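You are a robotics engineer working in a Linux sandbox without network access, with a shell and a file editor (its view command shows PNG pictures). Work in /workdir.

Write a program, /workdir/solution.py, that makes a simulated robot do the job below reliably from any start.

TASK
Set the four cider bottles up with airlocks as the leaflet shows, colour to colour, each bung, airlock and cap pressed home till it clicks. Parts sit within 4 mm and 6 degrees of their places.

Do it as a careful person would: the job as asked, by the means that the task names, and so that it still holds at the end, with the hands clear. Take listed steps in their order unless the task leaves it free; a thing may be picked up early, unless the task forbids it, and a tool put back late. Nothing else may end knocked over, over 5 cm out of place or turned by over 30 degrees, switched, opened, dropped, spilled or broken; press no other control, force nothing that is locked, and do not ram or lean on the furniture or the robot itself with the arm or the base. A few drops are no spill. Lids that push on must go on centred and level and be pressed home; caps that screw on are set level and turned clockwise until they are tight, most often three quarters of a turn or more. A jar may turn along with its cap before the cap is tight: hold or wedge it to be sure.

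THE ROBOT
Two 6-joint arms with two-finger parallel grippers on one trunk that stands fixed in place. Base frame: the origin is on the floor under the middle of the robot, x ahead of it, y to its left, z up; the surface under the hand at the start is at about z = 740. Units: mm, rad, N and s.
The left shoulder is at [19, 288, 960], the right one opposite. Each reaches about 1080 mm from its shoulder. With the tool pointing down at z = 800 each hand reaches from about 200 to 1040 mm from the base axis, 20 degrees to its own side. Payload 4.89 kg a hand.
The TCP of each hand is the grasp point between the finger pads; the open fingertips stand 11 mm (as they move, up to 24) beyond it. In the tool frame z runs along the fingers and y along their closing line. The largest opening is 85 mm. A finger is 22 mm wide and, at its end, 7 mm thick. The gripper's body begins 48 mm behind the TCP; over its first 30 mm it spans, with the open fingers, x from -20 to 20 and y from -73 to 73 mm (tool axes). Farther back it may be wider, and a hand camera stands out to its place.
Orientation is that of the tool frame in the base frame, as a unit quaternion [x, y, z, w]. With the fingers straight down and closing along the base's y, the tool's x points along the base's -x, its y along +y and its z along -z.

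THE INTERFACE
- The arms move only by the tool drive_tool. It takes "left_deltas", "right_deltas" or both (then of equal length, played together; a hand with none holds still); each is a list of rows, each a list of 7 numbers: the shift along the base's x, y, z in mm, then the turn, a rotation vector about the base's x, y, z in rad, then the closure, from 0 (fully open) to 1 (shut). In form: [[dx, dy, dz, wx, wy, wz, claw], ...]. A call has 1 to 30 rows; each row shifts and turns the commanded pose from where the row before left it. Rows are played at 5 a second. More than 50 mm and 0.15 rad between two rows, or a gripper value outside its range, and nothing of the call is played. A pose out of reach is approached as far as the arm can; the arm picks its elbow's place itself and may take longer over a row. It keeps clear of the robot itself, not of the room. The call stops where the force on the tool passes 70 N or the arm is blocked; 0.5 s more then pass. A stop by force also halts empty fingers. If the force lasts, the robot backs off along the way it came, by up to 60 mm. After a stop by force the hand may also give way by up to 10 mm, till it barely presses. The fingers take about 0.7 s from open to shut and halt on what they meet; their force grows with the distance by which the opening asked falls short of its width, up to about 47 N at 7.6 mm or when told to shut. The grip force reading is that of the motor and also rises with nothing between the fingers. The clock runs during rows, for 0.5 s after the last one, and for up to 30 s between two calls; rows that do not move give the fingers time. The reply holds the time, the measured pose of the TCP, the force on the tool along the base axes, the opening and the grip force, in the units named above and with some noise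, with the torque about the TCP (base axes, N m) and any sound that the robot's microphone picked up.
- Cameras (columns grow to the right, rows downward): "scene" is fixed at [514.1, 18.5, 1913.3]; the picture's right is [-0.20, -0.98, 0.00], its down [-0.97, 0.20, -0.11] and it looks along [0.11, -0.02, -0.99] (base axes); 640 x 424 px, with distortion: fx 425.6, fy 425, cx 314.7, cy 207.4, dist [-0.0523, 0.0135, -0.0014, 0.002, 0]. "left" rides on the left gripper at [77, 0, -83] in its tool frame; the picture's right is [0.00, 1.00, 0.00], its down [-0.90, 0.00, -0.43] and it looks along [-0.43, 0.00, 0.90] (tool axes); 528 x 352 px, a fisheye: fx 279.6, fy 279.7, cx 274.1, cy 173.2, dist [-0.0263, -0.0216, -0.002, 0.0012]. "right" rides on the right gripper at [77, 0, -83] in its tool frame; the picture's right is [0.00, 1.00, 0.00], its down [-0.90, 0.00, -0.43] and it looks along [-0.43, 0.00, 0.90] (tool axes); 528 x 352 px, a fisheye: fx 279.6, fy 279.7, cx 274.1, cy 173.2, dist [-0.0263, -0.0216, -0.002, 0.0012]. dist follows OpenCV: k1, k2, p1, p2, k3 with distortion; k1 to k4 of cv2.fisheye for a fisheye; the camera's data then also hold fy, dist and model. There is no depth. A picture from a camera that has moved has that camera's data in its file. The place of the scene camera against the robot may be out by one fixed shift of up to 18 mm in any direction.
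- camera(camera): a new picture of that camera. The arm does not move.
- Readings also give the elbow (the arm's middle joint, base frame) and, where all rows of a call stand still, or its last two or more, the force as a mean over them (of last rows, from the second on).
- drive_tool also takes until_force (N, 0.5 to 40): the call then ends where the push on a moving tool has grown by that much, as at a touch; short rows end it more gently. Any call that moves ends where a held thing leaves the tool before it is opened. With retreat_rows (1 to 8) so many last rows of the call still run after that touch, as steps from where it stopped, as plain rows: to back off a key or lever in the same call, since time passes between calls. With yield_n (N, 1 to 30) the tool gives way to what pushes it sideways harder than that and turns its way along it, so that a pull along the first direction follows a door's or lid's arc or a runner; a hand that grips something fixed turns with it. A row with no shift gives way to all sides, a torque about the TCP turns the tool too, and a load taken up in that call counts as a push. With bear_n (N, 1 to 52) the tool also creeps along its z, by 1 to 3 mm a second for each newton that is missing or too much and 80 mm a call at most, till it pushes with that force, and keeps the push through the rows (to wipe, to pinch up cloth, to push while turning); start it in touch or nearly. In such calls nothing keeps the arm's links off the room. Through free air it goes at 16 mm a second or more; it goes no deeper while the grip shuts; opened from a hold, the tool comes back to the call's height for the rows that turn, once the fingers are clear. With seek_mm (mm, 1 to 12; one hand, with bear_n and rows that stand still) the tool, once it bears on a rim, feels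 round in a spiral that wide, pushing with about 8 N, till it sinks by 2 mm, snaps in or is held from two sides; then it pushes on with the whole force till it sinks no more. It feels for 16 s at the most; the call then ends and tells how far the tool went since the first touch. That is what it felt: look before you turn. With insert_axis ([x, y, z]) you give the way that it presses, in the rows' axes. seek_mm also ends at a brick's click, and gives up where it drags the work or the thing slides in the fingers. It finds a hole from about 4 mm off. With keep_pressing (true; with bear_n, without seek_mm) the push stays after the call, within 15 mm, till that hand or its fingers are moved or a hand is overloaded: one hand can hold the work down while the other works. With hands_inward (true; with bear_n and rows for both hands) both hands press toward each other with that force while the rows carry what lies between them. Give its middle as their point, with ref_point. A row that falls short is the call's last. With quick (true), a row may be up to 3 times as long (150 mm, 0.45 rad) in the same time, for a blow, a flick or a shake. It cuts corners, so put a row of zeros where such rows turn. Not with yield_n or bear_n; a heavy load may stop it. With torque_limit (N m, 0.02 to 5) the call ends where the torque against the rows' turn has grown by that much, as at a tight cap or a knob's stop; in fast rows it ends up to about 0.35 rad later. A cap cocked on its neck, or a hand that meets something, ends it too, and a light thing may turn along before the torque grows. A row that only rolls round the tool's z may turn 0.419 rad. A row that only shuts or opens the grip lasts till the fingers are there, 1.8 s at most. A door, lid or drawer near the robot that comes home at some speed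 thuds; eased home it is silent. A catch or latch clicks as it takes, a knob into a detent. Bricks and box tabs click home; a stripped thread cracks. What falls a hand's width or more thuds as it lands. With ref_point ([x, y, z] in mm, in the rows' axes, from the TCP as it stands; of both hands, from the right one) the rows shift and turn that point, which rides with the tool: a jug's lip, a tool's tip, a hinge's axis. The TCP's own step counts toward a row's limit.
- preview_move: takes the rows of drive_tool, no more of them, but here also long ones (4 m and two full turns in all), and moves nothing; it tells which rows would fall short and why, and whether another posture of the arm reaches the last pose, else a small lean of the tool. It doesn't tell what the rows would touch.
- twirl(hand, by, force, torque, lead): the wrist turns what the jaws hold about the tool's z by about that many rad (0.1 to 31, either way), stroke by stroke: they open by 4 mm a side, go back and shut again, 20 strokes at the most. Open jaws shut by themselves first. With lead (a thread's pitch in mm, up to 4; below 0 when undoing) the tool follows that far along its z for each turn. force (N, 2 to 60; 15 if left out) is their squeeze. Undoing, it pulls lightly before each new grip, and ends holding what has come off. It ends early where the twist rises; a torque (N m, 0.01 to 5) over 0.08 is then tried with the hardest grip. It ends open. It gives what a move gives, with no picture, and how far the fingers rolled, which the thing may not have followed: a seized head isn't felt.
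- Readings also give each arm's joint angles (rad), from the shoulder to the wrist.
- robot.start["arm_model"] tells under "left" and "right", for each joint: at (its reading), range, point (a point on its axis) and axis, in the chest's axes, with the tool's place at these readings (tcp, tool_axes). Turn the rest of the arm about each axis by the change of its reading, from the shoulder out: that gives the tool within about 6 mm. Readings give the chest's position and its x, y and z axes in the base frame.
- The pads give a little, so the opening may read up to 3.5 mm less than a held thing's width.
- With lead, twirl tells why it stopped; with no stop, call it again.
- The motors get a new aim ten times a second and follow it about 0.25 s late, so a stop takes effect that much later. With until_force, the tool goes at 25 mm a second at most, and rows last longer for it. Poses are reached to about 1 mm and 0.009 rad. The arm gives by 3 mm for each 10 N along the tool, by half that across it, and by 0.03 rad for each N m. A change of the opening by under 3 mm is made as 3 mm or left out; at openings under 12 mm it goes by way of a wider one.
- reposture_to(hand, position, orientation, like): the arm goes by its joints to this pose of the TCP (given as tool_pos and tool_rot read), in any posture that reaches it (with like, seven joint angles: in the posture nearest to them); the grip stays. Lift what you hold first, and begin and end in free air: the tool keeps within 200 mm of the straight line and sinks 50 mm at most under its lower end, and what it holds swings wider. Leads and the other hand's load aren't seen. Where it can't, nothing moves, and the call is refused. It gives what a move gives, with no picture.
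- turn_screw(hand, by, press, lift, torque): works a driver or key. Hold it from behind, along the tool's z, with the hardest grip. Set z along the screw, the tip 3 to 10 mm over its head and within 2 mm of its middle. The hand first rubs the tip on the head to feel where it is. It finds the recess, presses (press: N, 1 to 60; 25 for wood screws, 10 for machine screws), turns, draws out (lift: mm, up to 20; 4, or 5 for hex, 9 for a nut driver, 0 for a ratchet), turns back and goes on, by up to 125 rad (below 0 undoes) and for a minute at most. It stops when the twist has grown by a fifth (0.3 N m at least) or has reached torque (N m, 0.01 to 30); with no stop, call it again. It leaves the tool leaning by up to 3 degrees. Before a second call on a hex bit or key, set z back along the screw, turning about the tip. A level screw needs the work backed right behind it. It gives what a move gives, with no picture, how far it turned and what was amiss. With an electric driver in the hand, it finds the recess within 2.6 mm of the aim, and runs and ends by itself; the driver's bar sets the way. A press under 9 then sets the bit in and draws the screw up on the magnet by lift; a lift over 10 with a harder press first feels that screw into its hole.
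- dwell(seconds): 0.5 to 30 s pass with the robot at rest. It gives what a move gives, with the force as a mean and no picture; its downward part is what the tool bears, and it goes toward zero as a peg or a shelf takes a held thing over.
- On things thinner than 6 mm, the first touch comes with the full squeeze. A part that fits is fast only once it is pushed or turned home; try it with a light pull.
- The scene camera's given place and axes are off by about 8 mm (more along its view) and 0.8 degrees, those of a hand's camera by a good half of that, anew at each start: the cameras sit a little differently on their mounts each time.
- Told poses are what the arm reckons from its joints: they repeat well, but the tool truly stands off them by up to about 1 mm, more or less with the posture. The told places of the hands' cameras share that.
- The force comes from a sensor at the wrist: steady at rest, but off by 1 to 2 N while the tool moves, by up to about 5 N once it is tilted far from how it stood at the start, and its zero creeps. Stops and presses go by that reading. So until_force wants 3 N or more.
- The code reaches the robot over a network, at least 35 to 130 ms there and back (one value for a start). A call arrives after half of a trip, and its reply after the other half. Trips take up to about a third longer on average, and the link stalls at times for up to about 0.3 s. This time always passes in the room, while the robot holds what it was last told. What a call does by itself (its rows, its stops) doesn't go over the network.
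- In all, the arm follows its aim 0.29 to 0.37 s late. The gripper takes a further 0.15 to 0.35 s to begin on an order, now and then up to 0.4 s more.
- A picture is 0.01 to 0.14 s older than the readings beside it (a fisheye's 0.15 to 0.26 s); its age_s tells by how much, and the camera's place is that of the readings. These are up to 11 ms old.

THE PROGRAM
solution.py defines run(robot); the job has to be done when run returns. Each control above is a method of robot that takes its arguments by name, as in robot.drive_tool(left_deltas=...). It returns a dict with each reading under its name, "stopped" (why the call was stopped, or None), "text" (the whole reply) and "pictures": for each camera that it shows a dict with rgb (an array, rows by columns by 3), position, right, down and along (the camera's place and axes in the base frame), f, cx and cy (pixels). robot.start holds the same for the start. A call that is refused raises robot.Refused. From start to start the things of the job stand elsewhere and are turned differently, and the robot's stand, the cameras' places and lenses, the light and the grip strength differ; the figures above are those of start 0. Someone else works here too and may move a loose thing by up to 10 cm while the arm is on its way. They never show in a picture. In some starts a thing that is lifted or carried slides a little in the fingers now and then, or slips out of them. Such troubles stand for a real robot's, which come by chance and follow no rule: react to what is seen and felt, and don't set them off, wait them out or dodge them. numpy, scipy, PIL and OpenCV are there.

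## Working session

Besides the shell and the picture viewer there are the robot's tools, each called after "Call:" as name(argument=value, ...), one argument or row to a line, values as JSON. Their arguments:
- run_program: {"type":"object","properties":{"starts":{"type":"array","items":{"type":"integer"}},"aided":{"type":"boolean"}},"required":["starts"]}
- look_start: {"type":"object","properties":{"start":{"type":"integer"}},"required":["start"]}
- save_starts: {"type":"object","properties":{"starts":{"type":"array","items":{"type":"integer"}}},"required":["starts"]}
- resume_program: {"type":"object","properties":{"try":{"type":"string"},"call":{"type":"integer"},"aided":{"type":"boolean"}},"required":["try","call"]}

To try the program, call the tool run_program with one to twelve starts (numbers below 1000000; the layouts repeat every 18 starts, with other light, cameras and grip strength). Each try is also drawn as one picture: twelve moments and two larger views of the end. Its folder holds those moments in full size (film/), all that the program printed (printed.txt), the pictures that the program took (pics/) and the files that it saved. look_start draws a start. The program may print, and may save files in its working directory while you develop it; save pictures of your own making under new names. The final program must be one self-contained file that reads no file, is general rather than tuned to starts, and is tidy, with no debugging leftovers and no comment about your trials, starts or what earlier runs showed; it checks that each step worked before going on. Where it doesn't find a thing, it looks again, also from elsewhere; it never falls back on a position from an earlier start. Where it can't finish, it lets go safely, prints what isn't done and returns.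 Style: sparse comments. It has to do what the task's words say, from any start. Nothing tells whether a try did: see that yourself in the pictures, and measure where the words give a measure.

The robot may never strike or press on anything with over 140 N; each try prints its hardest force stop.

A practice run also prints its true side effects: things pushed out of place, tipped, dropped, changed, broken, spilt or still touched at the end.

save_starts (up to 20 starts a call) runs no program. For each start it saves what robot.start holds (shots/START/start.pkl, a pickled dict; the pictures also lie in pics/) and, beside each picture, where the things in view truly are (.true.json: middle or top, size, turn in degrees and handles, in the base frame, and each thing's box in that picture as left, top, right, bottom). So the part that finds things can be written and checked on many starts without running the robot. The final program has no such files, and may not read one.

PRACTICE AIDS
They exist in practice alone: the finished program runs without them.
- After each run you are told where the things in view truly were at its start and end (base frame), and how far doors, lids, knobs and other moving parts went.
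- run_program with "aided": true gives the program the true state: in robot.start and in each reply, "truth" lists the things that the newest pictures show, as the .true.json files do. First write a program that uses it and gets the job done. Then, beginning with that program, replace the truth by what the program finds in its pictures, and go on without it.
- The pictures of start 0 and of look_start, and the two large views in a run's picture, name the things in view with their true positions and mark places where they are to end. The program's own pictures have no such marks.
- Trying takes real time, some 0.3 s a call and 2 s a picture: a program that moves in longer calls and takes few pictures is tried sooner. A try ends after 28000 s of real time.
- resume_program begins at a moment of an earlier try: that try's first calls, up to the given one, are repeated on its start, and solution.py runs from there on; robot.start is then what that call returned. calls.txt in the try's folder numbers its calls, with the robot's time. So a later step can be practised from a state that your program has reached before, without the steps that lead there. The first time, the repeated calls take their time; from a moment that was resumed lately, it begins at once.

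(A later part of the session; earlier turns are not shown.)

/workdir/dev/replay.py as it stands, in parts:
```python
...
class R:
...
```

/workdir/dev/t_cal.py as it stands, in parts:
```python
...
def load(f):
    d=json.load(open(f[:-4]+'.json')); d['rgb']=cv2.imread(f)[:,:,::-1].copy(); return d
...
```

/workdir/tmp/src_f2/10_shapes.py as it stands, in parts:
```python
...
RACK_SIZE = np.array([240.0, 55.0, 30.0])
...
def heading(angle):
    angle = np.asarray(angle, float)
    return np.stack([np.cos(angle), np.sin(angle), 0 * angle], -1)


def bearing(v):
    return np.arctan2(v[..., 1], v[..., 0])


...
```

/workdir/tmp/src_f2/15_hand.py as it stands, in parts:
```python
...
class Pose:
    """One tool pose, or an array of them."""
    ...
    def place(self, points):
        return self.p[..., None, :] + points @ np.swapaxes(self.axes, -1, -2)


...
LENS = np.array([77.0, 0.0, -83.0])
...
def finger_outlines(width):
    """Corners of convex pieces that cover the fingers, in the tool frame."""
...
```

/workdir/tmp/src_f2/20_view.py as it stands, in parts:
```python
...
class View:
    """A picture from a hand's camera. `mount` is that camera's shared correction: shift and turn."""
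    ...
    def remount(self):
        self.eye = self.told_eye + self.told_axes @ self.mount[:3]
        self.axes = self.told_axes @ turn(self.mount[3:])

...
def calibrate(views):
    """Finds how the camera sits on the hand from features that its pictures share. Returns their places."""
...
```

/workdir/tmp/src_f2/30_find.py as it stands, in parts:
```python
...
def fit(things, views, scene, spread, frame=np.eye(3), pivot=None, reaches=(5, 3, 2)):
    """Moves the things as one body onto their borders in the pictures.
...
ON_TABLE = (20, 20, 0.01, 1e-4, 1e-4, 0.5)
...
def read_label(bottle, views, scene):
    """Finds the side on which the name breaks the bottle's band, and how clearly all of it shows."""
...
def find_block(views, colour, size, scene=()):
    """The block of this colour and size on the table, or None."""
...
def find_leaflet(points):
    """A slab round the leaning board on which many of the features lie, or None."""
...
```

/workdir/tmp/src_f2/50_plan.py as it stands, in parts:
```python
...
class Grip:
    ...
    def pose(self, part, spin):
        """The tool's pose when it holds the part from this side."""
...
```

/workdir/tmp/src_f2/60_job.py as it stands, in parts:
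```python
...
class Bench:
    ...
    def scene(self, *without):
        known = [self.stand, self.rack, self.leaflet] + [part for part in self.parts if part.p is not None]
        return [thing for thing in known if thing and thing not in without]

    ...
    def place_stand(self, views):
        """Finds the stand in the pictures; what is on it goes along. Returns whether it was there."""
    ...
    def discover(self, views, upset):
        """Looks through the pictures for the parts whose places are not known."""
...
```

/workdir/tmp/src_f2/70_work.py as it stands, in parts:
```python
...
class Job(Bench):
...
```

Call:
run_program(
  starts=[524916,149645,156176,960661,250763,245817],
)

```text
start 524916: the program ran to its end; ended at 1915 s after 1169 calls; force stops 0; side effects: none; picture: runs/021_start524916/film.png
truly, at the start (base frame, mm): bottle stand middle [805.0, 0.0, 758.0], turned -90.0 degrees; red label bottle middle [692.0, 251.0, 805.0], turned 142.0 degrees; white float middle [601.0, -17.0, 758.0], turned -101.0 degrees; green label bottle middle [707.0, 529.0, 805.0], turned -41.0 degrees; white float middle [567.0, 308.0, 758.0], turned 171.0 degrees; yellow label bottle middle [902.0, 245.0, 805.0], turned 31.0 degrees; white float middle [923.0, -78.0, 758.0], turned 22.0 degrees; blue label bottle middle [658.0, 51.0, 805.0], turned -92.0 degrees; white float middle [762.0, -342.0, 758.0], turned -23.0 degrees; red bung middle [757.0, 350.0, 753.0], turned -112.0 degrees; red airlock middle [706.0, -230.0, 757.0], turned 72.0 degrees; red dust cap middle [709.0, -31.0, 746.0], turned 98.0 degrees; green bung middle [669.0, 395.0, 753.0], turned 150.0 degrees; green airlock middle [612.0, -150.0, 757.0], turned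 88.0 degrees; green dust cap middle [596.0, -388.0, 746.0], turned -29.0 degrees; yellow bung middle [709.0, 150.0, 753.0], turned 16.0 degrees
truly, at the end (base frame, mm): bottle stand middle [805.0, 0.0, 758.0], turned -90.0 degrees; red label bottle middle [806.0, 126.0, 817.0], turned -90.0 degrees; white float middle [805.0, 42.0, 930.0], turned -98.0 degrees; green label bottle middle [806.0, 41.0, 817.0], turned -90.0 degrees; white float middle [567.0, 308.0, 758.0], turned 171.0 degrees; yellow label bottle middle [806.0, -42.0, 817.0], turned -88.0 degrees; white float middle [807.0, 126.0, 930.0], turned 21.0 degrees; blue label bottle middle [557.0, -19.0, 772.0], turned -140.0 degrees; white float middle [806.0, -42.0, 930.0], turned -3.0 degrees; red bung middle [806.0, 126.0, 881.0], turned -131.0 degrees; red airlock middle [806.0, 126.0, 911.0], turned -151.0 degrees; red dust cap middle [806.0, 126.0, 948.0], turned 91.0 degrees; green bung middle [806.0, 41.0, 881.0], turned 122.0 degrees; green airlock middle [806.0, 41.0, 911.0], turned -160.0 degrees; green dust cap middle [806.0, 41.0, 948.0], turned 0.0 degrees; yellow bung middle [806.0, -42.0, 881.0], turned 36.0 degrees
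the blue bottle is not in the hand; looking again
the blue bottle has swung in the fingers; looking again
the blue bottle has swung in the fingers; looking again
the grip missed the blue bottle; looking again
the blue bottle has swung in the fingers; looking again
the blue bottle was not found
the blue bottle has swung in the fingers; looking again
the blue bottle has swung in the fingers; looking again
the blue bottle has swung in the fingers; looking again
the blue bottle was not found
the green bung is no longer there; looking again
the hand met something at the white float; looking again
the blue bottle is not in the hand; looking again
Not done: blue bottle, blue bung, blue airlock, blue float, blue cap.

start 149645: the program ran to its end; ended at 1247 s after 768 calls; force stops 0; side effects: none; picture: runs/021_start149645/film.png
truly, at the start (base frame, mm): bottle stand middle [749.0, -19.0, 758.0], turned -94.0 degrees; red label bottle middle [931.0, 452.0, 805.0], turned 58.0 degrees; white float middle [605.0, -148.0, 758.0], turned 69.0 degrees; green label bottle middle [676.0, 314.0, 805.0], turned 3.0 degrees; white float middle [564.0, -64.0, 758.0], turned -62.0 degrees; yellow label bottle middle [890.0, 290.0, 805.0], turned 6.0 degrees; white float middle [505.0, 26.0, 758.0], turned 74.0 degrees; blue label bottle middle [651.0, 211.0, 805.0], turned 178.0 degrees; white float middle [504.0, -254.0, 758.0], turned -33.0 degrees; red bung middle [588.0, 287.0, 753.0], turned 88.0 degrees; red airlock middle [564.0, -404.0, 757.0], turned 99.0 degrees; red dust cap middle [684.0, -239.0, 746.0], turned 144.0 degrees; green bung middle [561.0, 151.0, 753.0], turned -1.0 degrees; green airlock middle [650.0, -337.0, 757.0],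 turned -5.0 degrees; green dust cap middle [894.0, -92.0, 746.0], turned -171.0 degrees; yellow bung middle [551.0, 388.0, 753.0], turned 5.0 degrees
truly, at the end (base frame, mm): bottle stand middle [749.0, -19.0, 758.0], turned -94.0 degrees; red label bottle middle [758.0, 106.0, 817.0], turned -95.0 degrees; white float middle [753.0, 23.0, 930.0], turned 88.0 degrees; green label bottle middle [752.0, 23.0, 817.0], turned -94.0 degrees; white float middle [759.0, 107.0, 930.0], turned -44.0 degrees; yellow label bottle middle [746.0, -61.0, 817.0], turned -93.0 degrees; white float middle [747.0, -61.0, 930.0], turned 63.0 degrees; blue label bottle middle [741.0, -145.0, 817.0], turned -94.0 degrees; white float middle [742.0, -145.0, 930.0], turned -32.0 degrees; red bung middle [758.0, 106.0, 881.0], turned 78.0 degrees; red airlock middle [758.0, 106.0, 911.0], turned -151.0 degrees; red dust cap middle [758.0, 106.0, 948.0], turned 134.0 degrees; green bung middle [752.0, 23.0, 881.0], turned -13.0 degrees; green airlock middle [752.0, 23.0, 911.0], turned -170.0 degrees; green dust cap middle [752.0, 23.0, 948.0], turned 99.0 degrees; yellow bung middle [746.0, -61.0, 881.0], turned -106.0 degrees
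the yellow bung is not in the hand; looking again
All four bottles are set up.

start 156176: the program ran to its end; ended at 1092 s after 716 calls; force stops 0; side effects: none; picture: runs/021_start156176/film.png
truly, at the start (base frame, mm): bottle stand middle [805.0, 0.0, 758.0], turned -90.0 degrees; red label bottle middle [663.0, 183.0, 805.0], turned 159.0 degrees; white float middle [642.0, -132.0, 758.0], turned -23.0 degrees; green label bottle middle [649.0, 491.0, 805.0], turned -90.0 degrees; white float middle [935.0, -7.0, 758.0], turned -104.0 degrees; yellow label bottle middle [806.0, 246.0, 805.0], turned 140.0 degrees; white float middle [580.0, -262.0, 758.0], turned 112.0 degrees; blue label bottle middle [646.0, 373.0, 805.0], turned -129.0 degrees; white float middle [667.0, 58.0, 758.0], turned 10.0 degrees; red bung middle [605.0, 33.0, 753.0], turned 131.0 degrees; red airlock middle [727.0, -444.0, 757.0], turned 124.0 degrees; red dust cap middle [965.0, -108.0, 746.0], turned -169.0 degrees; green bung middle [924.0, 123.0, 753.0], turned 5.0 degrees; green airlock middle [669.0, -337.0, 757.0], turned 73.0 degrees; green dust cap middle [639.0, -248.0, 746.0], turned -110.0 degrees; yellow bung middle [947.0, 330.0, 753.0], turned -102.0 degrees
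truly, at the end (base frame, mm): bottle stand middle [806.0, 0.0, 758.0], turned -90.0 degrees; red label bottle middle [806.0, 126.0, 817.0], turned -90.0 degrees; white float middle [807.0, -42.0, 930.0], turned -14.0 degrees; green label bottle middle [805.0, 41.0, 817.0], turned -90.0 degrees; white float middle [806.0, 41.0, 930.0], turned -83.0 degrees; yellow label bottle middle [807.0, -42.0, 817.0], turned -91.0 degrees; white float middle [807.0, -126.0, 930.0], turned 118.0 degrees; blue label bottle middle [805.0, -126.0, 817.0], turned -90.0 degrees; white float middle [806.0, 126.0, 930.0], turned 24.0 degrees; red bung middle [806.0, 126.0, 881.0], turned 137.0 degrees; red airlock middle [806.0, 126.0, 911.0], turned -150.0 degrees; red dust cap middle [806.0, 126.0, 948.0], turned 160.0 degrees; green bung middle [805.0, 41.0, 881.0], turned 39.0 degrees; green airlock middle [805.0, 41.0, 911.0], turned -160.0 degrees; green dust cap middle [805.0, 41.0, 948.0], turned -91.0 degrees; yellow bung middle [807.0, -42.0, 881.0], turned -126.0 degrees
the green bottle is no longer there; looking again
All four bottles are set up.

start 960661: the program ran to its end; ended at 1412 s after 885 calls; force stops 0; side effects: none; picture: runs/021_start960661/film.png
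truly, at the start (base frame, mm): bottle stand middle [861.0, -52.0, 758.0], turned 109.0 degrees; red label bottle middle [828.0, 392.0, 805.0], turned -60.0 degrees; white float middle [691.0, -159.0, 758.0], turned 34.0 degrees; green label bottle middle [1095.0, 234.0, 805.0], turned 29.0 degrees; white float middle [627.0, 111.0, 758.0], turned -162.0 degrees; yellow label bottle middle [945.0, 259.0, 805.0], turned -101.0 degrees; white float middle [644.0, -402.0, 758.0], turned -69.0 degrees; blue label bottle middle [818.0, 281.0, 805.0], turned -115.0 degrees; white float middle [641.0, 186.0, 758.0], turned -158.0 degrees; red bung middle [729.0, 416.0, 753.0], turned 111.0 degrees; red airlock middle [648.0, -526.0, 757.0], turned -19.0 degrees; red dust cap middle [650.0, 24.0, 746.0], turned 64.0 degrees; green bung middle [659.0, 408.0, 753.0], turned -156.0 degrees; green airlock middle [731.0, -321.0, 757.0], turned -100.0 degrees; green dust cap middle [722.0, -430.0, 746.0], turned 155.0 degrees; yellow bung middle [735.0, 224.0, 753.0], turned -94.0 degrees
truly, at the end (base frame, mm): bottle stand middle [862.0, -52.0, 758.0], turned 109.0 degrees; red label bottle middle [903.0, -171.0, 817.0], turned 109.0 degrees; white float middle [905.0, -170.0, 930.0], turned 35.0 degrees; green label bottle middle [876.0, -92.0, 817.0], turned 115.0 degrees; yellow label bottle middle [848.0, -12.0, 817.0], turned 110.0 degrees; white float middle [822.0, 68.0, 930.0], turned -27.0 degrees; blue label bottle middle [820.0, 68.0, 817.0], turned 109.0 degrees; white float middle [849.0, -11.0, 930.0], turned -176.0 degrees; red bung middle [903.0, -171.0, 881.0], turned 74.0 degrees; red airlock middle [903.0, -171.0, 911.0], turned -100.0 degrees; red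 dust cap middle [903.0, -171.0, 948.0], turned 40.0 degrees; green bung middle [876.0, -92.0, 881.0], turned 164.0 degrees; green airlock middle [876.0, -92.0, 911.0], turned -179.0 degrees; green dust cap middle [876.0, -92.0, 948.0], turned 175.0 degrees; yellow bung middle [848.0, -12.0, 881.0], turned -99.0 degrees; yellow airlock middle [848.0, -12.0, 911.0], turned -154.0 degrees
the blue bottle is not in the hand; looking again
the yellow airlock is no longer there; looking again
All four bottles are set up.

start 250763: the program ran to its end; ended at 1181 s after 755 calls; force stops 0; side effects: none; picture: runs/021_start250763/film.png
truly, at the start (base frame, mm): bottle stand middle [853.0, -43.0, 758.0], turned -89.0 degrees; red label bottle middle [868.0, 211.0, 805.0], turned -80.0 degrees; white float middle [677.0, -132.0, 758.0], turned 129.0 degrees; green label bottle middle [722.0, 470.0, 805.0], turned -53.0 degrees; white float middle [737.0, 11.0, 758.0], turned 0.0 degrees; yellow label bottle middle [957.0, 19.0, 805.0], turned 8.0 degrees; white float middle [642.0, 146.0, 758.0], turned 89.0 degrees; blue label bottle middle [881.0, 335.0, 805.0], turned -26.0 degrees; white float middle [745.0, -119.0, 758.0], turned 27.0 degrees; red bung middle [698.0, 161.0, 753.0], turned 59.0 degrees; red airlock middle [1001.0, -302.0, 757.0], turned -142.0 degrees; red dust cap middle [630.0, -249.0, 746.0], turned 123.0 degrees; green bung middle [619.0, -25.0, 753.0], turned 65.0 degrees; green airlock middle [791.0, -335.0, 757.0], turned 123.0 degrees; green dust cap middle [671.0, -442.0, 746.0], turned 174.0 degrees; yellow bung middle [709.0, 239.0, 753.0], turned 13.0 degrees
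truly, at the end (base frame, mm): bottle stand middle [854.0, -43.0, 758.0], turned -89.0 degrees; red label bottle middle [851.0, 83.0, 817.0], turned -88.0 degrees; white float middle [855.0, -85.0, 930.0], turned 129.0 degrees; green label bottle middle [853.0, 0.0, 817.0], turned -89.0 degrees; white float middle [851.0, 82.0, 930.0], turned 9.0 degrees; yellow label bottle middle [855.0, -85.0, 817.0], turned -87.0 degrees; white float middle [856.0, -168.0, 930.0], turned 70.0 degrees; blue label bottle middle [856.0, -168.0, 817.0], turned -89.0 degrees; white float middle [852.0, 0.0, 930.0], turned 38.0 degrees; red bung middle [851.0, 83.0, 881.0], turned 56.0 degrees; red airlock middle [851.0, 83.0, 911.0], turned -176.0 degrees; red dust cap middle [851.0, 83.0, 948.0], turned 153.0 degrees; green bung middle [853.0, 0.0, 881.0], turned 64.0 degrees; green airlock middle [853.0, 0.0, 911.0], turned 143.0 degrees; green dust cap middle [853.0, 0.0, 948.0], turned -96.0 degrees; yellow bung middle [855.0, -85.0, 881.0], turned -25.0 degrees
All four bottles are set up.

start 245817: the program ran to its end; ended at 1134 s after 708 calls; force stops 0; side effects: none; picture: runs/021_start245817/film.png
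truly, at the start (base frame, mm): bottle stand middle [787.0, 97.0, 758.0], turned -85.0 degrees; red label bottle middle [918.0, 471.0, 805.0], turned -89.0 degrees; white float middle [686.0, -11.0, 758.0], turned -166.0 degrees; green label bottle middle [610.0, 504.0, 805.0], turned 75.0 degrees; white float middle [741.0, 342.0, 758.0], turned -60.0 degrees; yellow label bottle middle [926.0, 372.0, 805.0], turned 175.0 degrees; white float middle [892.0, 49.0, 758.0], turned 152.0 degrees; blue label bottle middle [909.0, 265.0, 805.0], turned 79.0 degrees; white float middle [681.0, 138.0, 758.0], turned 32.0 degrees; red bung middle [632.0, 277.0, 753.0], turned 29.0 degrees; red airlock middle [676.0, -156.0, 757.0], turned 18.0 degrees; red dust cap middle [585.0, -272.0, 746.0], turned 177.0 degrees; green bung middle [673.0, 51.0, 753.0], turned -151.0 degrees; green airlock middle [593.0, -148.0, 757.0], turned -80.0 degrees; green dust cap middle [1009.0, -246.0, 746.0], turned -40.0 degrees; yellow bung middle [648.0, 343.0, 753.0], turned 97.0 degrees
truly, at the end (base frame, mm): bottle stand middle [787.0, 97.0, 758.0], turned -85.0 degrees; red label bottle middle [777.0, 223.0, 817.0], turned -85.0 degrees; white float middle [797.0, -28.0, 930.0], turned -168.0 degrees; green label bottle middle [784.0, 139.0, 817.0], turned -85.0 degrees; white float middle [778.0, 223.0, 930.0], turned -37.0 degrees; yellow label bottle middle [791.0, 54.0, 817.0], turned -85.0 degrees; white float middle [792.0, 54.0, 930.0], turned -125.0 degrees; blue label bottle middle [798.0, -29.0, 817.0], turned -85.0 degrees; white float middle [785.0, 139.0, 930.0], turned 31.0 degrees; red bung middle [777.0, 223.0, 881.0], turned -21.0 degrees; red airlock middle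 [777.0, 223.0, 911.0], turned 170.0 degrees; red dust cap middle [777.0, 223.0, 948.0], turned -143.0 degrees; green bung middle [784.0, 139.0, 881.0], turned -118.0 degrees; green airlock middle [784.0, 139.0, 911.0], turned -150.0 degrees; green dust cap middle [784.0, 139.0, 948.0], turned -20.0 degrees; yellow bung middle [791.0, 54.0, 881.0], turned 67.0 degrees
All four bottles are set up.
```

```bash
cd /workdir; cat runs/021_start524916/printed.txt | head -5; ls runs/021_start524916 runs/021_start524916/film; ls runs/021_start524916/pics/*.png | sed 's/.*\///' | sort -n | sed -n '20,75p' | tr '\n' ' '; sed -n '150,215p' runs/021_start524916/calls.txt | grep camera | tr '\n' ';'
```

```text
the blue bottle is not in the hand; looking again
the blue bottle has swung in the fingers; looking again
the blue bottle has swung in the fingers; looking again
the grip missed the blue bottle; looking again
the blue bottle has swung in the fingers; looking again
runs/021_start524916:
calls.txt
film
film.png
pics
printed.txt
solution.py

runs/021_start524916/film:
00_0s.png
01_48s.png
02_96s.png
03_193s.png
04_310s.png
05_478s.png
06_661s.png
07_865s.png
08_1064s.png
09_1313s.png
10_1616s.png
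11_1915s.png
089_right.png 094_right.png 098_right.png 103_right.png 112_left.png 119_left.png 122_left.png 129_left.png 131_left.png 138_left.png 144_left.png 151_left.png 154_left.png 164_left.png 166_left.png 173_left.png 178_left.png 183_left.png 189_left.png 193_left.png 203_left.png 205_left.png 211_left.png 217_left.png 227_right.png 230_right.png 239_right.png 241_right.png 247_right.png 255_right.png 260_right.png 267_right.png 270_right.png 278_right.png 280_right.png 287_right.png 292_right.png 298_right.png 302_right.png 313_right.png 318_right.png 322_right.png 326_right.png 330_right.png 337_right.png 340_right.png 349_right.png 355_right.png 373_right.png 377_right.png 385_left.png 389_left.png 393_left.png 397_left.png 402_left.png 411_right.png 151 242.6 s camera;155 249.5 s camera;161 258.0 s camera;164 262.8 s camera;173 278.7 s camera;175 280.6 s camera;181 290.2 s camera;186 297.3 s camera;195 313.6 s camera;198 318.3 s camera;206 330.4 s camera;208 332.4 s camera;214 340.1 s camera;
```

View /workdir/runs/021_start524916/film.png

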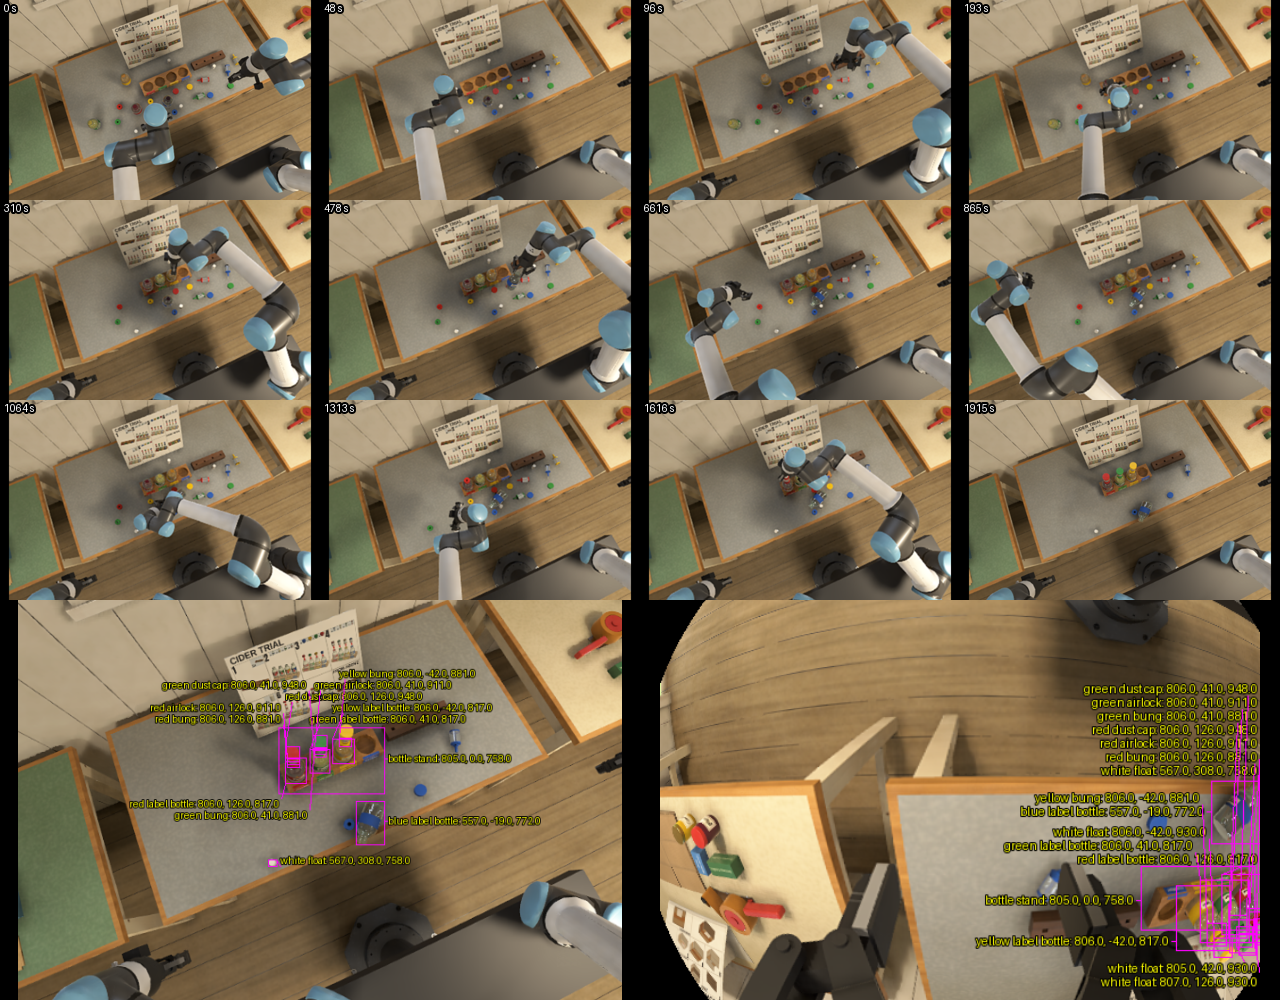

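```bash
cd /workdir && cat > dev/pp.py <<'E'
import sys,glob,cv2,numpy as np
run,sc=sys.argv[1],float(sys.argv[2]); ims=[]
for n in sys.argv[3:]:
    f=glob.glob(f'/workdir/runs/{run}/pics/{int(n):03d}_*.png')[0]
    im=cv2.resize(cv2.imread(f),None,fx=sc,fy=sc,interpolation=cv2.INTER_AREA if sc<1 else cv2.INTER_CUBIC); cv2.putText(im,n,(5,15),0,0.5,(0,255,255),1); ims.append(im)
c=2 if sc>=1 else 3
while len(ims)%c: ims.append(0*ims[0])
cv2.imwrite('/workdir/tmp/a.png',np.vstack([np.hstack(ims[i:i+c]) for i in range(0,len(ims),c)]))
E
python dev/pp.py 021_start524916 0.8 227 230 239 241 247 255 260 267 270 278 280 287
```

```text
(no output)
```

View /workdir/tmp/a.png

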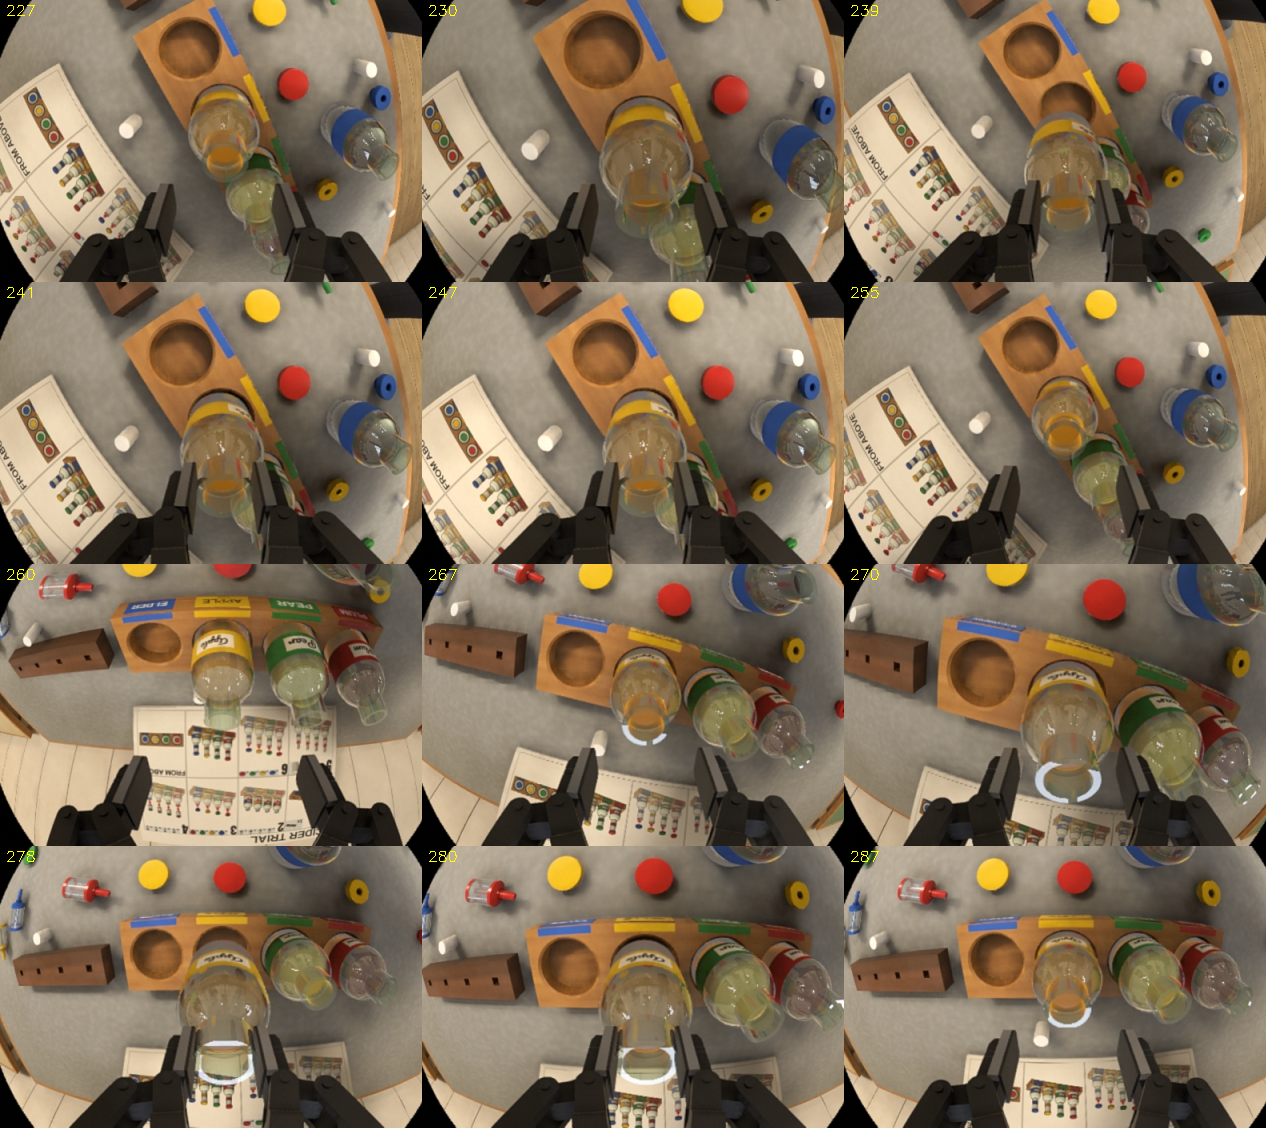

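```bash
cd /workdir && python dev/pp.py 021_start524916 0.8 298 302 313 318 326 330 337 340 349; grep -n camera runs/021_start524916/calls.txt | sed -n '50,66p' | tr '\n' ';'; sed -n '252,275p' runs/021_start524916/calls.txt | tr '\n' ';'; for n in 298 302 313 337 340 349; do python -c "
import json,glob,numpy as np
d=json.load(open(glob.glob('runs/021_start524916/pics/${n}_*.json')[0]));print($n,np.round(d['position']),np.round(d['along'],2))"; done
```

```text
243:243 378.9 s camera;245:245 380.8 s camera;251:251 390.6 s camera;256:256 396.2 s camera;262:262 404.5 s camera;265:265 409.2 s camera;276:276 426.7 s camera;280:280 433.1 s camera;284:284 440.4 s camera;288:288 447.0 s camera;292:292 453.4 s camera;298:298 464.0 s camera;301:301 468.7 s camera;309:309 481.9 s camera;315:315 492.8 s camera;332:332 523.0 s camera;336:336 529.4 s camera;252 392.5 s drive_tool;253 393.6 s drive_tool;254 394.8 s drive_tool;255 396.1 s drive_tool;256 396.2 s camera;257 399.2 s drive_tool;258 400.4 s drive_tool;259 401.5 s drive_tool;260 403.0 s drive_tool;261 404.4 s drive_tool;262 404.5 s camera;263 405.8 s drive_tool;264 409.1 s drive_tool;265 409.2 s camera;266 410.5 s drive_tool;267 412.2 s drive_tool;268 413.9 s drive_tool;269 415.9 s drive_tool;270 417.2 s drive_tool;271 418.9 s drive_tool;272 422.4 s drive_tool;273 423.5 s drive_tool;274 424.6 s drive_tool;275 426.5 s drive_tool;298 [ 588.   15. 1009.] [ 0.38  0.2  -0.9 ]
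302 [590.  16. 954.] [ 0.38  0.2  -0.9 ]
313 [601.  65. 973.] [ 0.41 -0.71 -0.57]
337 [625. 119. 910.] [ 0.05 -0.61 -0.79]
340 [640.  75. 884.] [ 0.04 -0.61 -0.79]
349 [ 874. -246.  986.] [-0.41  0.72 -0.56]
```

View /workdir/tmp/a.png

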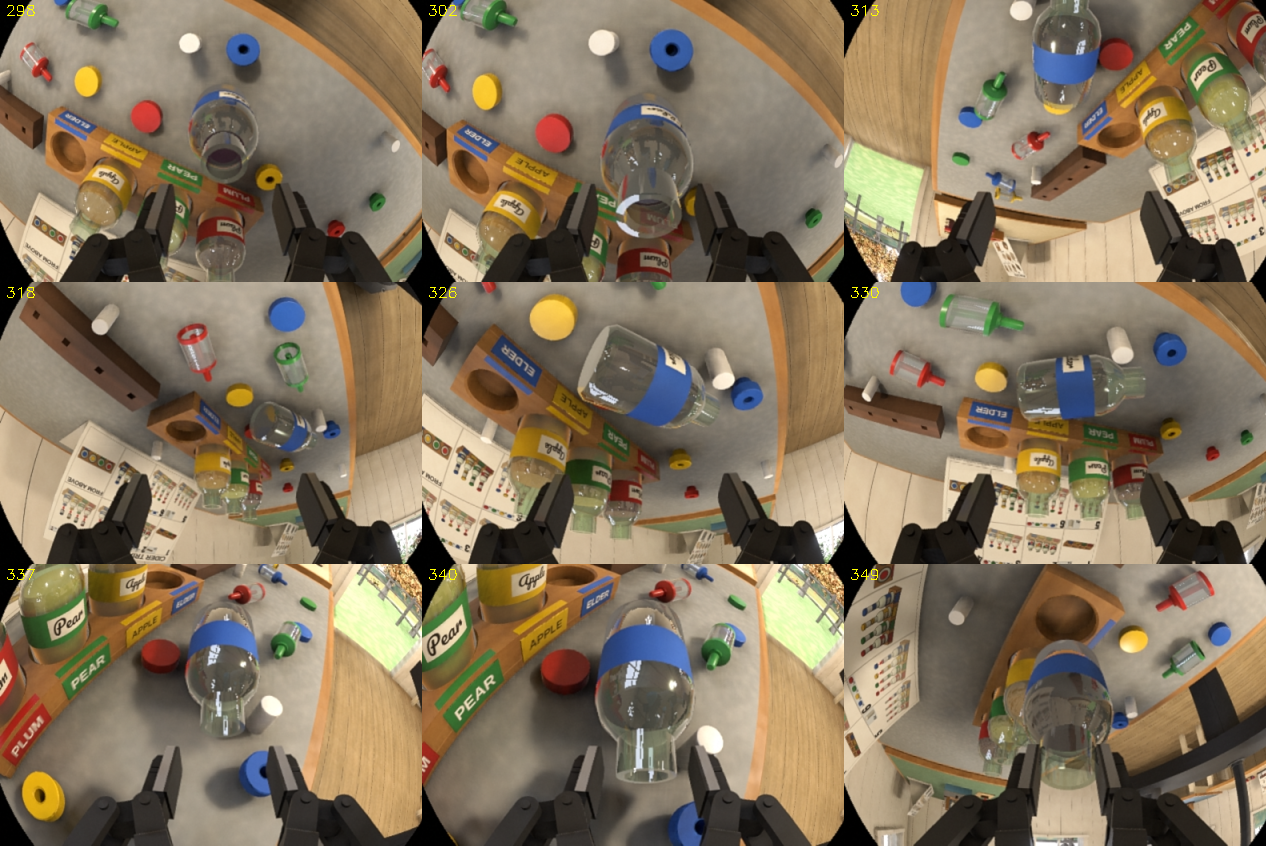

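```bash
cd /workdir/dev && cat common.py && cat > raw.py <<'E'
from replay import *
def rawviews(run):
    """Views of a final-build try, with calibrated mounts (fingers taken as wide open)."""
    s=int(run.split('start')[1]); r=R(); r.start=pickle.load(open(f'/workdir/shots/{s % 18}/start.pkl','rb')); j=Job(r)
    pics=[g for g in sorted(glob.glob(f'/workdir/runs/{run}/pics/*.png'),key=lambda g:int(os.path.basename(g).split('_')[0])) if not os.path.basename(g).startswith('000')]
    C=np.array([[0,1,0],[-.903,0,-.43],[-.43,0,.903]]).T
    vs={}
    for g in pics:
        d=json.load(open(g[:-4]+'.json')); d['rgb']=cv2.imread(g)[:,:,::-1].copy()
        A=np.array([d['right'],d['down'],d['along']]).T@C.T; pose=Pose(np.array(d['position'])-A@LENS,A)
        v=View(d,j.arms['right' in g].mount,[pose.place(c) for c in finger_outlines(85)]); v.n=int(os.path.basename(g).split('_')[0]); v.pose=pose; vs[v.n]=v
    l=list(vs.values())
    j.leaflet=find_leaflet(np.vstack([calibrate(l[:10]),calibrate(l[10:20])]))
    for v in l: v.remount()
    sol.log=lambda *a:None
    j.rack=find_block(l[:20],'brown',RACK_SIZE); j.place_stand(l[:20]); j.discover(l[:20],False)
    j.area=cv2.convexHull(np.float32([t.p[:2] for t in j.scene(j.leaflet)]))
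    return j,vs
E
ls ../runs/021_start960661/pics/*.png | sed 's/.*\///' | sort -n | sed -n '24,56p' | tr '\n' ' '
```

```text
import glob, json, os, sys, time, pickle
_src = ''.join(open(f).read() for f in sorted(glob.glob('/workdir/src/*.py')))
if open('/workdir/tmp/sol.py').read() != _src: open('/workdir/tmp/sol.py', 'w').write(_src)
sys.path.insert(0, '/workdir/tmp')
from sol import *
import sol
np.set_printoptions(suppress=True, precision=2, linewidth=170)
_A = np.array([[0, 1, 0], [-0.9029, 0, -0.4298], [-0.4298, 0, 0.9029]]).T
def loadview(f, mount, width=85):
    d = json.load(open(f[:-4] + '.json')); d['rgb'] = cv2.imread(f)[:, :, ::-1].copy()
    Rt = np.array([d['right'], d['down'], d['along']]).T @ _A.T
    tcp = np.array(d['position']) - Rt @ [77.3, 0, -82.7]
    v = View(d, mount, [tcp + o @ Rt.T for o in finger_outlines(width)]); v.name = os.path.basename(f); v.tcp = tcp; v.Rt = Rt
    return v
def survey(s, run='004'):
    out = {}
    for h in ('left', 'right'):
        f = f'/workdir/tmp/m_{s}_{h}.npy'; m = np.load(f) if os.path.exists(f) else np.zeros(6)
        out[h] = [loadview(g, m) for g in sorted(glob.glob(f'/workdir/runs/{run}_start{s}/pics/*_{h}.png'))]
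        if not os.path.exists(f): calibrate(out[h]); np.save(f, m)
    return out
def truth(s):
    out = []
    for t in json.load(open(f'/workdir/shots/{s % 18}/pics/000_scene.true.json'))['things']:
        n = t['name'].split(); y = np.radians(t['yaw'])
        if n[-1] == 'stand': stand = Box(np.array(t['centre']), turn(y * UP), STAND_SIZE / 2); continue
        out.append(Part(n[-1].replace('dustcap', 'cap'), n[0], np.array(t['centre']), UP.copy() if t['tilt'] == 0 else -heading(y), label=heading(y - np.pi / 2) if n[-1] == 'bottle' else None))
    return out, stand
def grid(ims, cols):
    H = max(i.shape[0] for i in ims); W = max(i.shape[1] for i in ims)
    ims = [cv2.copyMakeBorder(i, 0, H - i.shape[0], 0, W - i.shape[1], 0) for i in ims]
    while len(ims) % cols: ims.append(np.zeros_like(ims[0]))
    return np.vstack([np.hstack(ims[i:i + cols]) for i in range(0, len(ims), cols)])
108_right.png 113_right.png 117_right.png 122_right.png 127_right.png 131_right.png 136_right.png 140_right.png 148_left.png 153_left.png 157_left.png 162_left.png 166_left.png 171_left.png 179_right.png 183_right.png 188_right.png 192_right.png 202_left.png 206_left.png 214_left.png 217_left.png 224_left.png 230_left.png 240_right.png 243_right.png 252_right.png 254_right.png 260_right.png 266_right.png 273_left.png 281_left.png 284_left.png 
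```

```bash
cd /workdir && ls runs/021_start960661/pics/*.png | sed 's/.*\///' | sort -n | sed -n '1,23p;57,76p' | tr '\n' ' '; python dev/pp.py 021_start960661 0.8 108 113 117 122 148 153 179 188 192
```

```text
000_left.png 000_right.png 000_scene.png 007_left.png 012_left.png 017_left.png 022_left.png 027_left.png 031_left.png 036_left.png 041_left.png 046_left.png 051_left.png 060_right.png 065_right.png 069_right.png 074_right.png 079_right.png 084_right.png 089_right.png 094_right.png 098_right.png 103_right.png 291_left.png 293_left.png 299_left.png 304_left.png 314_right.png 317_right.png 326_right.png 328_right.png 334_right.png 340_right.png 349_left.png 352_left.png 359_left.png 361_left.png 367_left.png 373_left.png 379_left.png 382_left.png 393_left.png 397_left.png 
```

View /workdir/tmp/a.png

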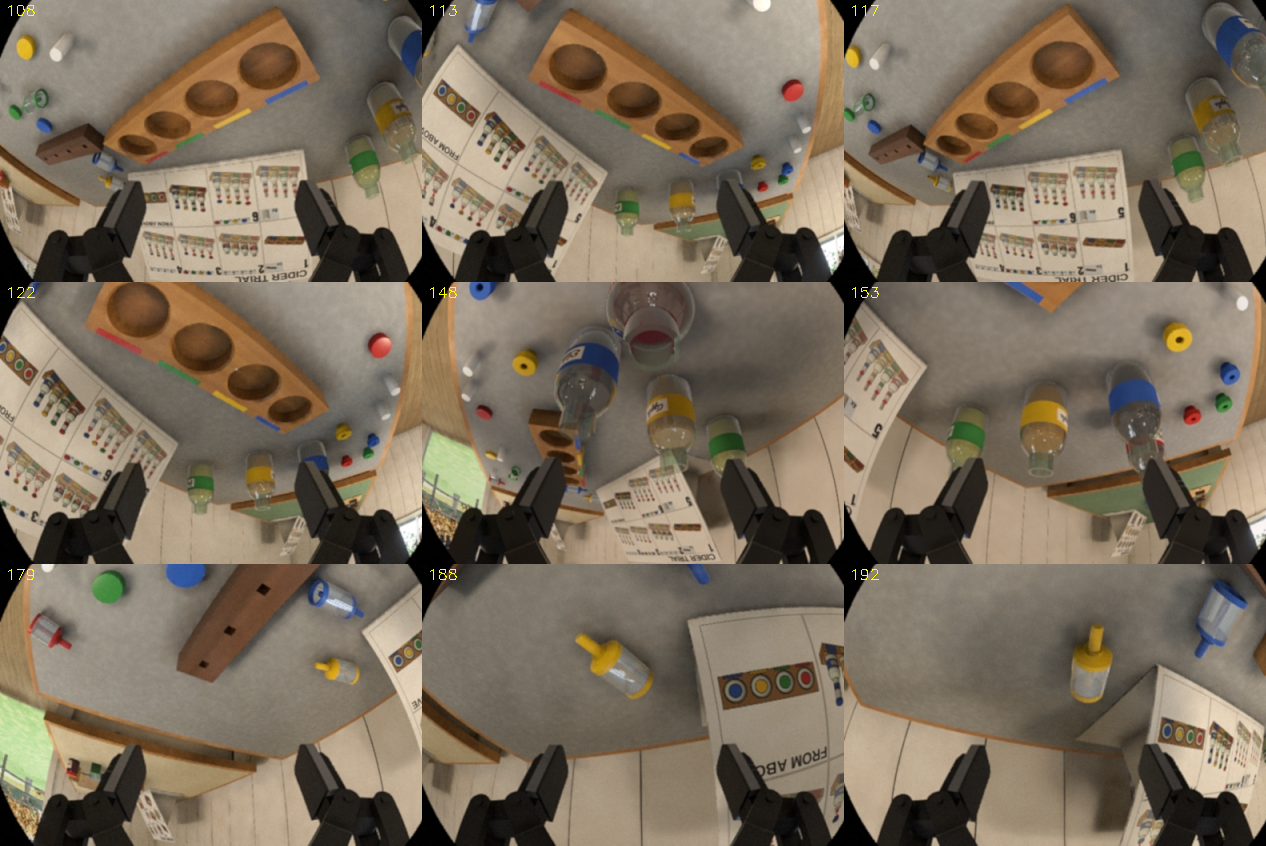

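```bash
cd /workdir && python dev/pp.py 021_start960661 0.8 273 299 304 314 317 326 328 334 340; cd dev; cat > t_l.py <<'E'
from raw import *
j,vs=rawviews('021_start960661')
b=[p for p in j.parts if p.kind=='bottle' and p.colour=='green'][0]
print(b.p,np.degrees(bearing(b.label)),b.clarity, np.degrees(bearing(-j.stand.axes[:,1])))
r=[p for p in j.parts if p.kind=='bottle' and p.colour=='red'][0]; r.p=np.array([903,-171,817.])
for ns in ([304],[314],[317],[304,314,317],[334],[340]):
    t=replace(b,p=np.array([876,-91.5,817.]),label=heading(np.radians(-150))); v=[vs[n] for n in ns]
    s=fit([t],v,j.scene(b),ON_TABLE,reaches=(7,4,2)); read_label(t,v,j.scene(b)); print(ns,t.p,s,np.degrees(bearing(t.label)),t.clarity)
for n in (317,326,328,334): print(n,np.degrees(bearing(vs[n].pose.axes[:,1])))
E
python t_l.py; grep -h "^label" ../runs/020_start214957/log.txt
```

```text
[1093.99  233.01  805.  ] -70.79540986735022 0.05 19.170978073590994
[304] [874.78 -91.82 817.  ] (np.float64(0.6), 90) -116.21009727050632 0.05
[314] [874.96 -91.47 817.  ] (np.float64(0.9066666666666666), 75) -17.000000000035648 0.0
[317] [874.89 -91.12 817.  ] (np.float64(0.8888888888888888), 99) -59.00000000038393 0.0
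[304, 314, 317] [874.92 -91.33 817.  ] (np.float64(0.7878787878787878), 264) -115.57212777986933 0.05
[334] [874.17 -92.57 817.  ] (np.float64(0.8591549295774648), 71) 41.99999999998211 0.0
[340] [875.42 -92.79 817.  ] (np.float64(0.2037037037037037), 54) 20.91199565359512 0.05
317 44.02760489265955
326 179.1978312808029
328 179.24366400717423
334 179.25512234231064
label red bottle 109.3 2.48 -> 109.7 0.91
label green bottle -68.8 0.05 -> -68.6 0.05
label green bottle -160.6 0.05 -> -152.3 0.82
```

View /workdir/tmp/a.png

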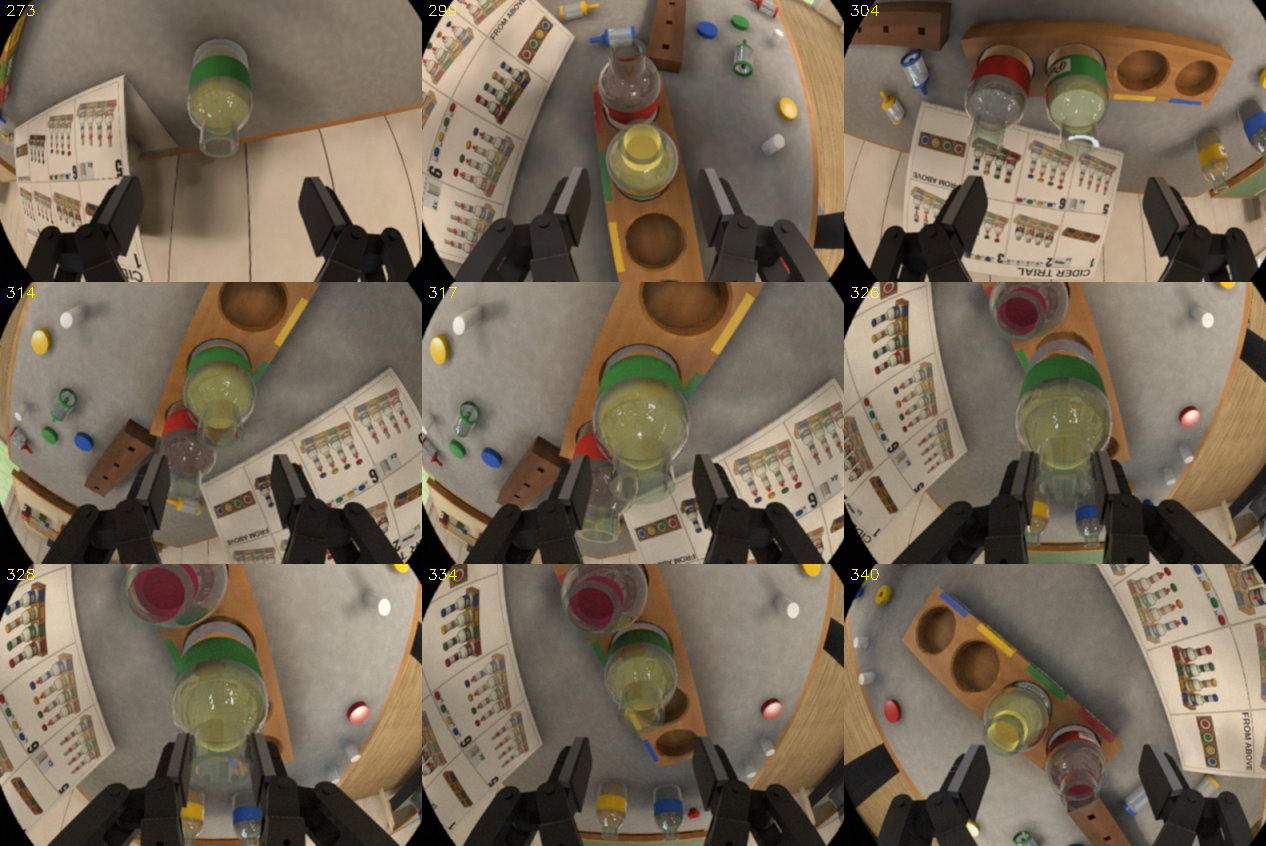

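```bash
cd /workdir && python - <<'E'
import glob,numpy as np
rows=[];post=[]
for f in glob.glob('runs/0[12][024579]_start*/log.txt'):
    for l in open(f):
        w=l.split()
        if l.startswith('label') and len(w)==8:
            a,c,b,d=float(w[3]),float(w[4]),float(w[6]),float(w[7]); post.append(d)
            if d>0.7: rows.append((c,abs((a-b+180)%360-180)))
r=np.array(rows)
for lo,hi in ((0,.06),(.06,.24),(.24,.26),(.26,.4),(.4,.6),(.6,1),(1,2),(2,9)):
    e=r[(r[:,0]>=lo)&(r[:,0]<hi),1]; print(lo,hi,len(e),np.sort(e)[-6:].round(1))
print(np.histogram(post,[0,.06,.25,.4,.5,.6,.7,1,9])[0])
E
```

```text
0 0.06 53 [ 8.3  8.6  9.   9.1  9.2 10.2]
0.06 0.24 5 [0.9 1.1 1.8 1.8 4. ]
0.24 0.26 4 [0.1 3.  3.2 4.3]
0.26 0.4 7 [0.4 0.4 0.5 1.3 4.4 4.5]
0.4 0.6 11 [0.6 0.8 1.  1.4 1.4 4.5]
0.6 1 73 [1.4 3.1 3.2 3.8 4.5 4.6]
1 2 18 [1.2 1.8 1.9 2.8 4.2 5.1]
2 9 24 [0.4 0.6 0.6 1.2 1.4 3.2]
[ 46   1   3   2   5   4 189   6]
```

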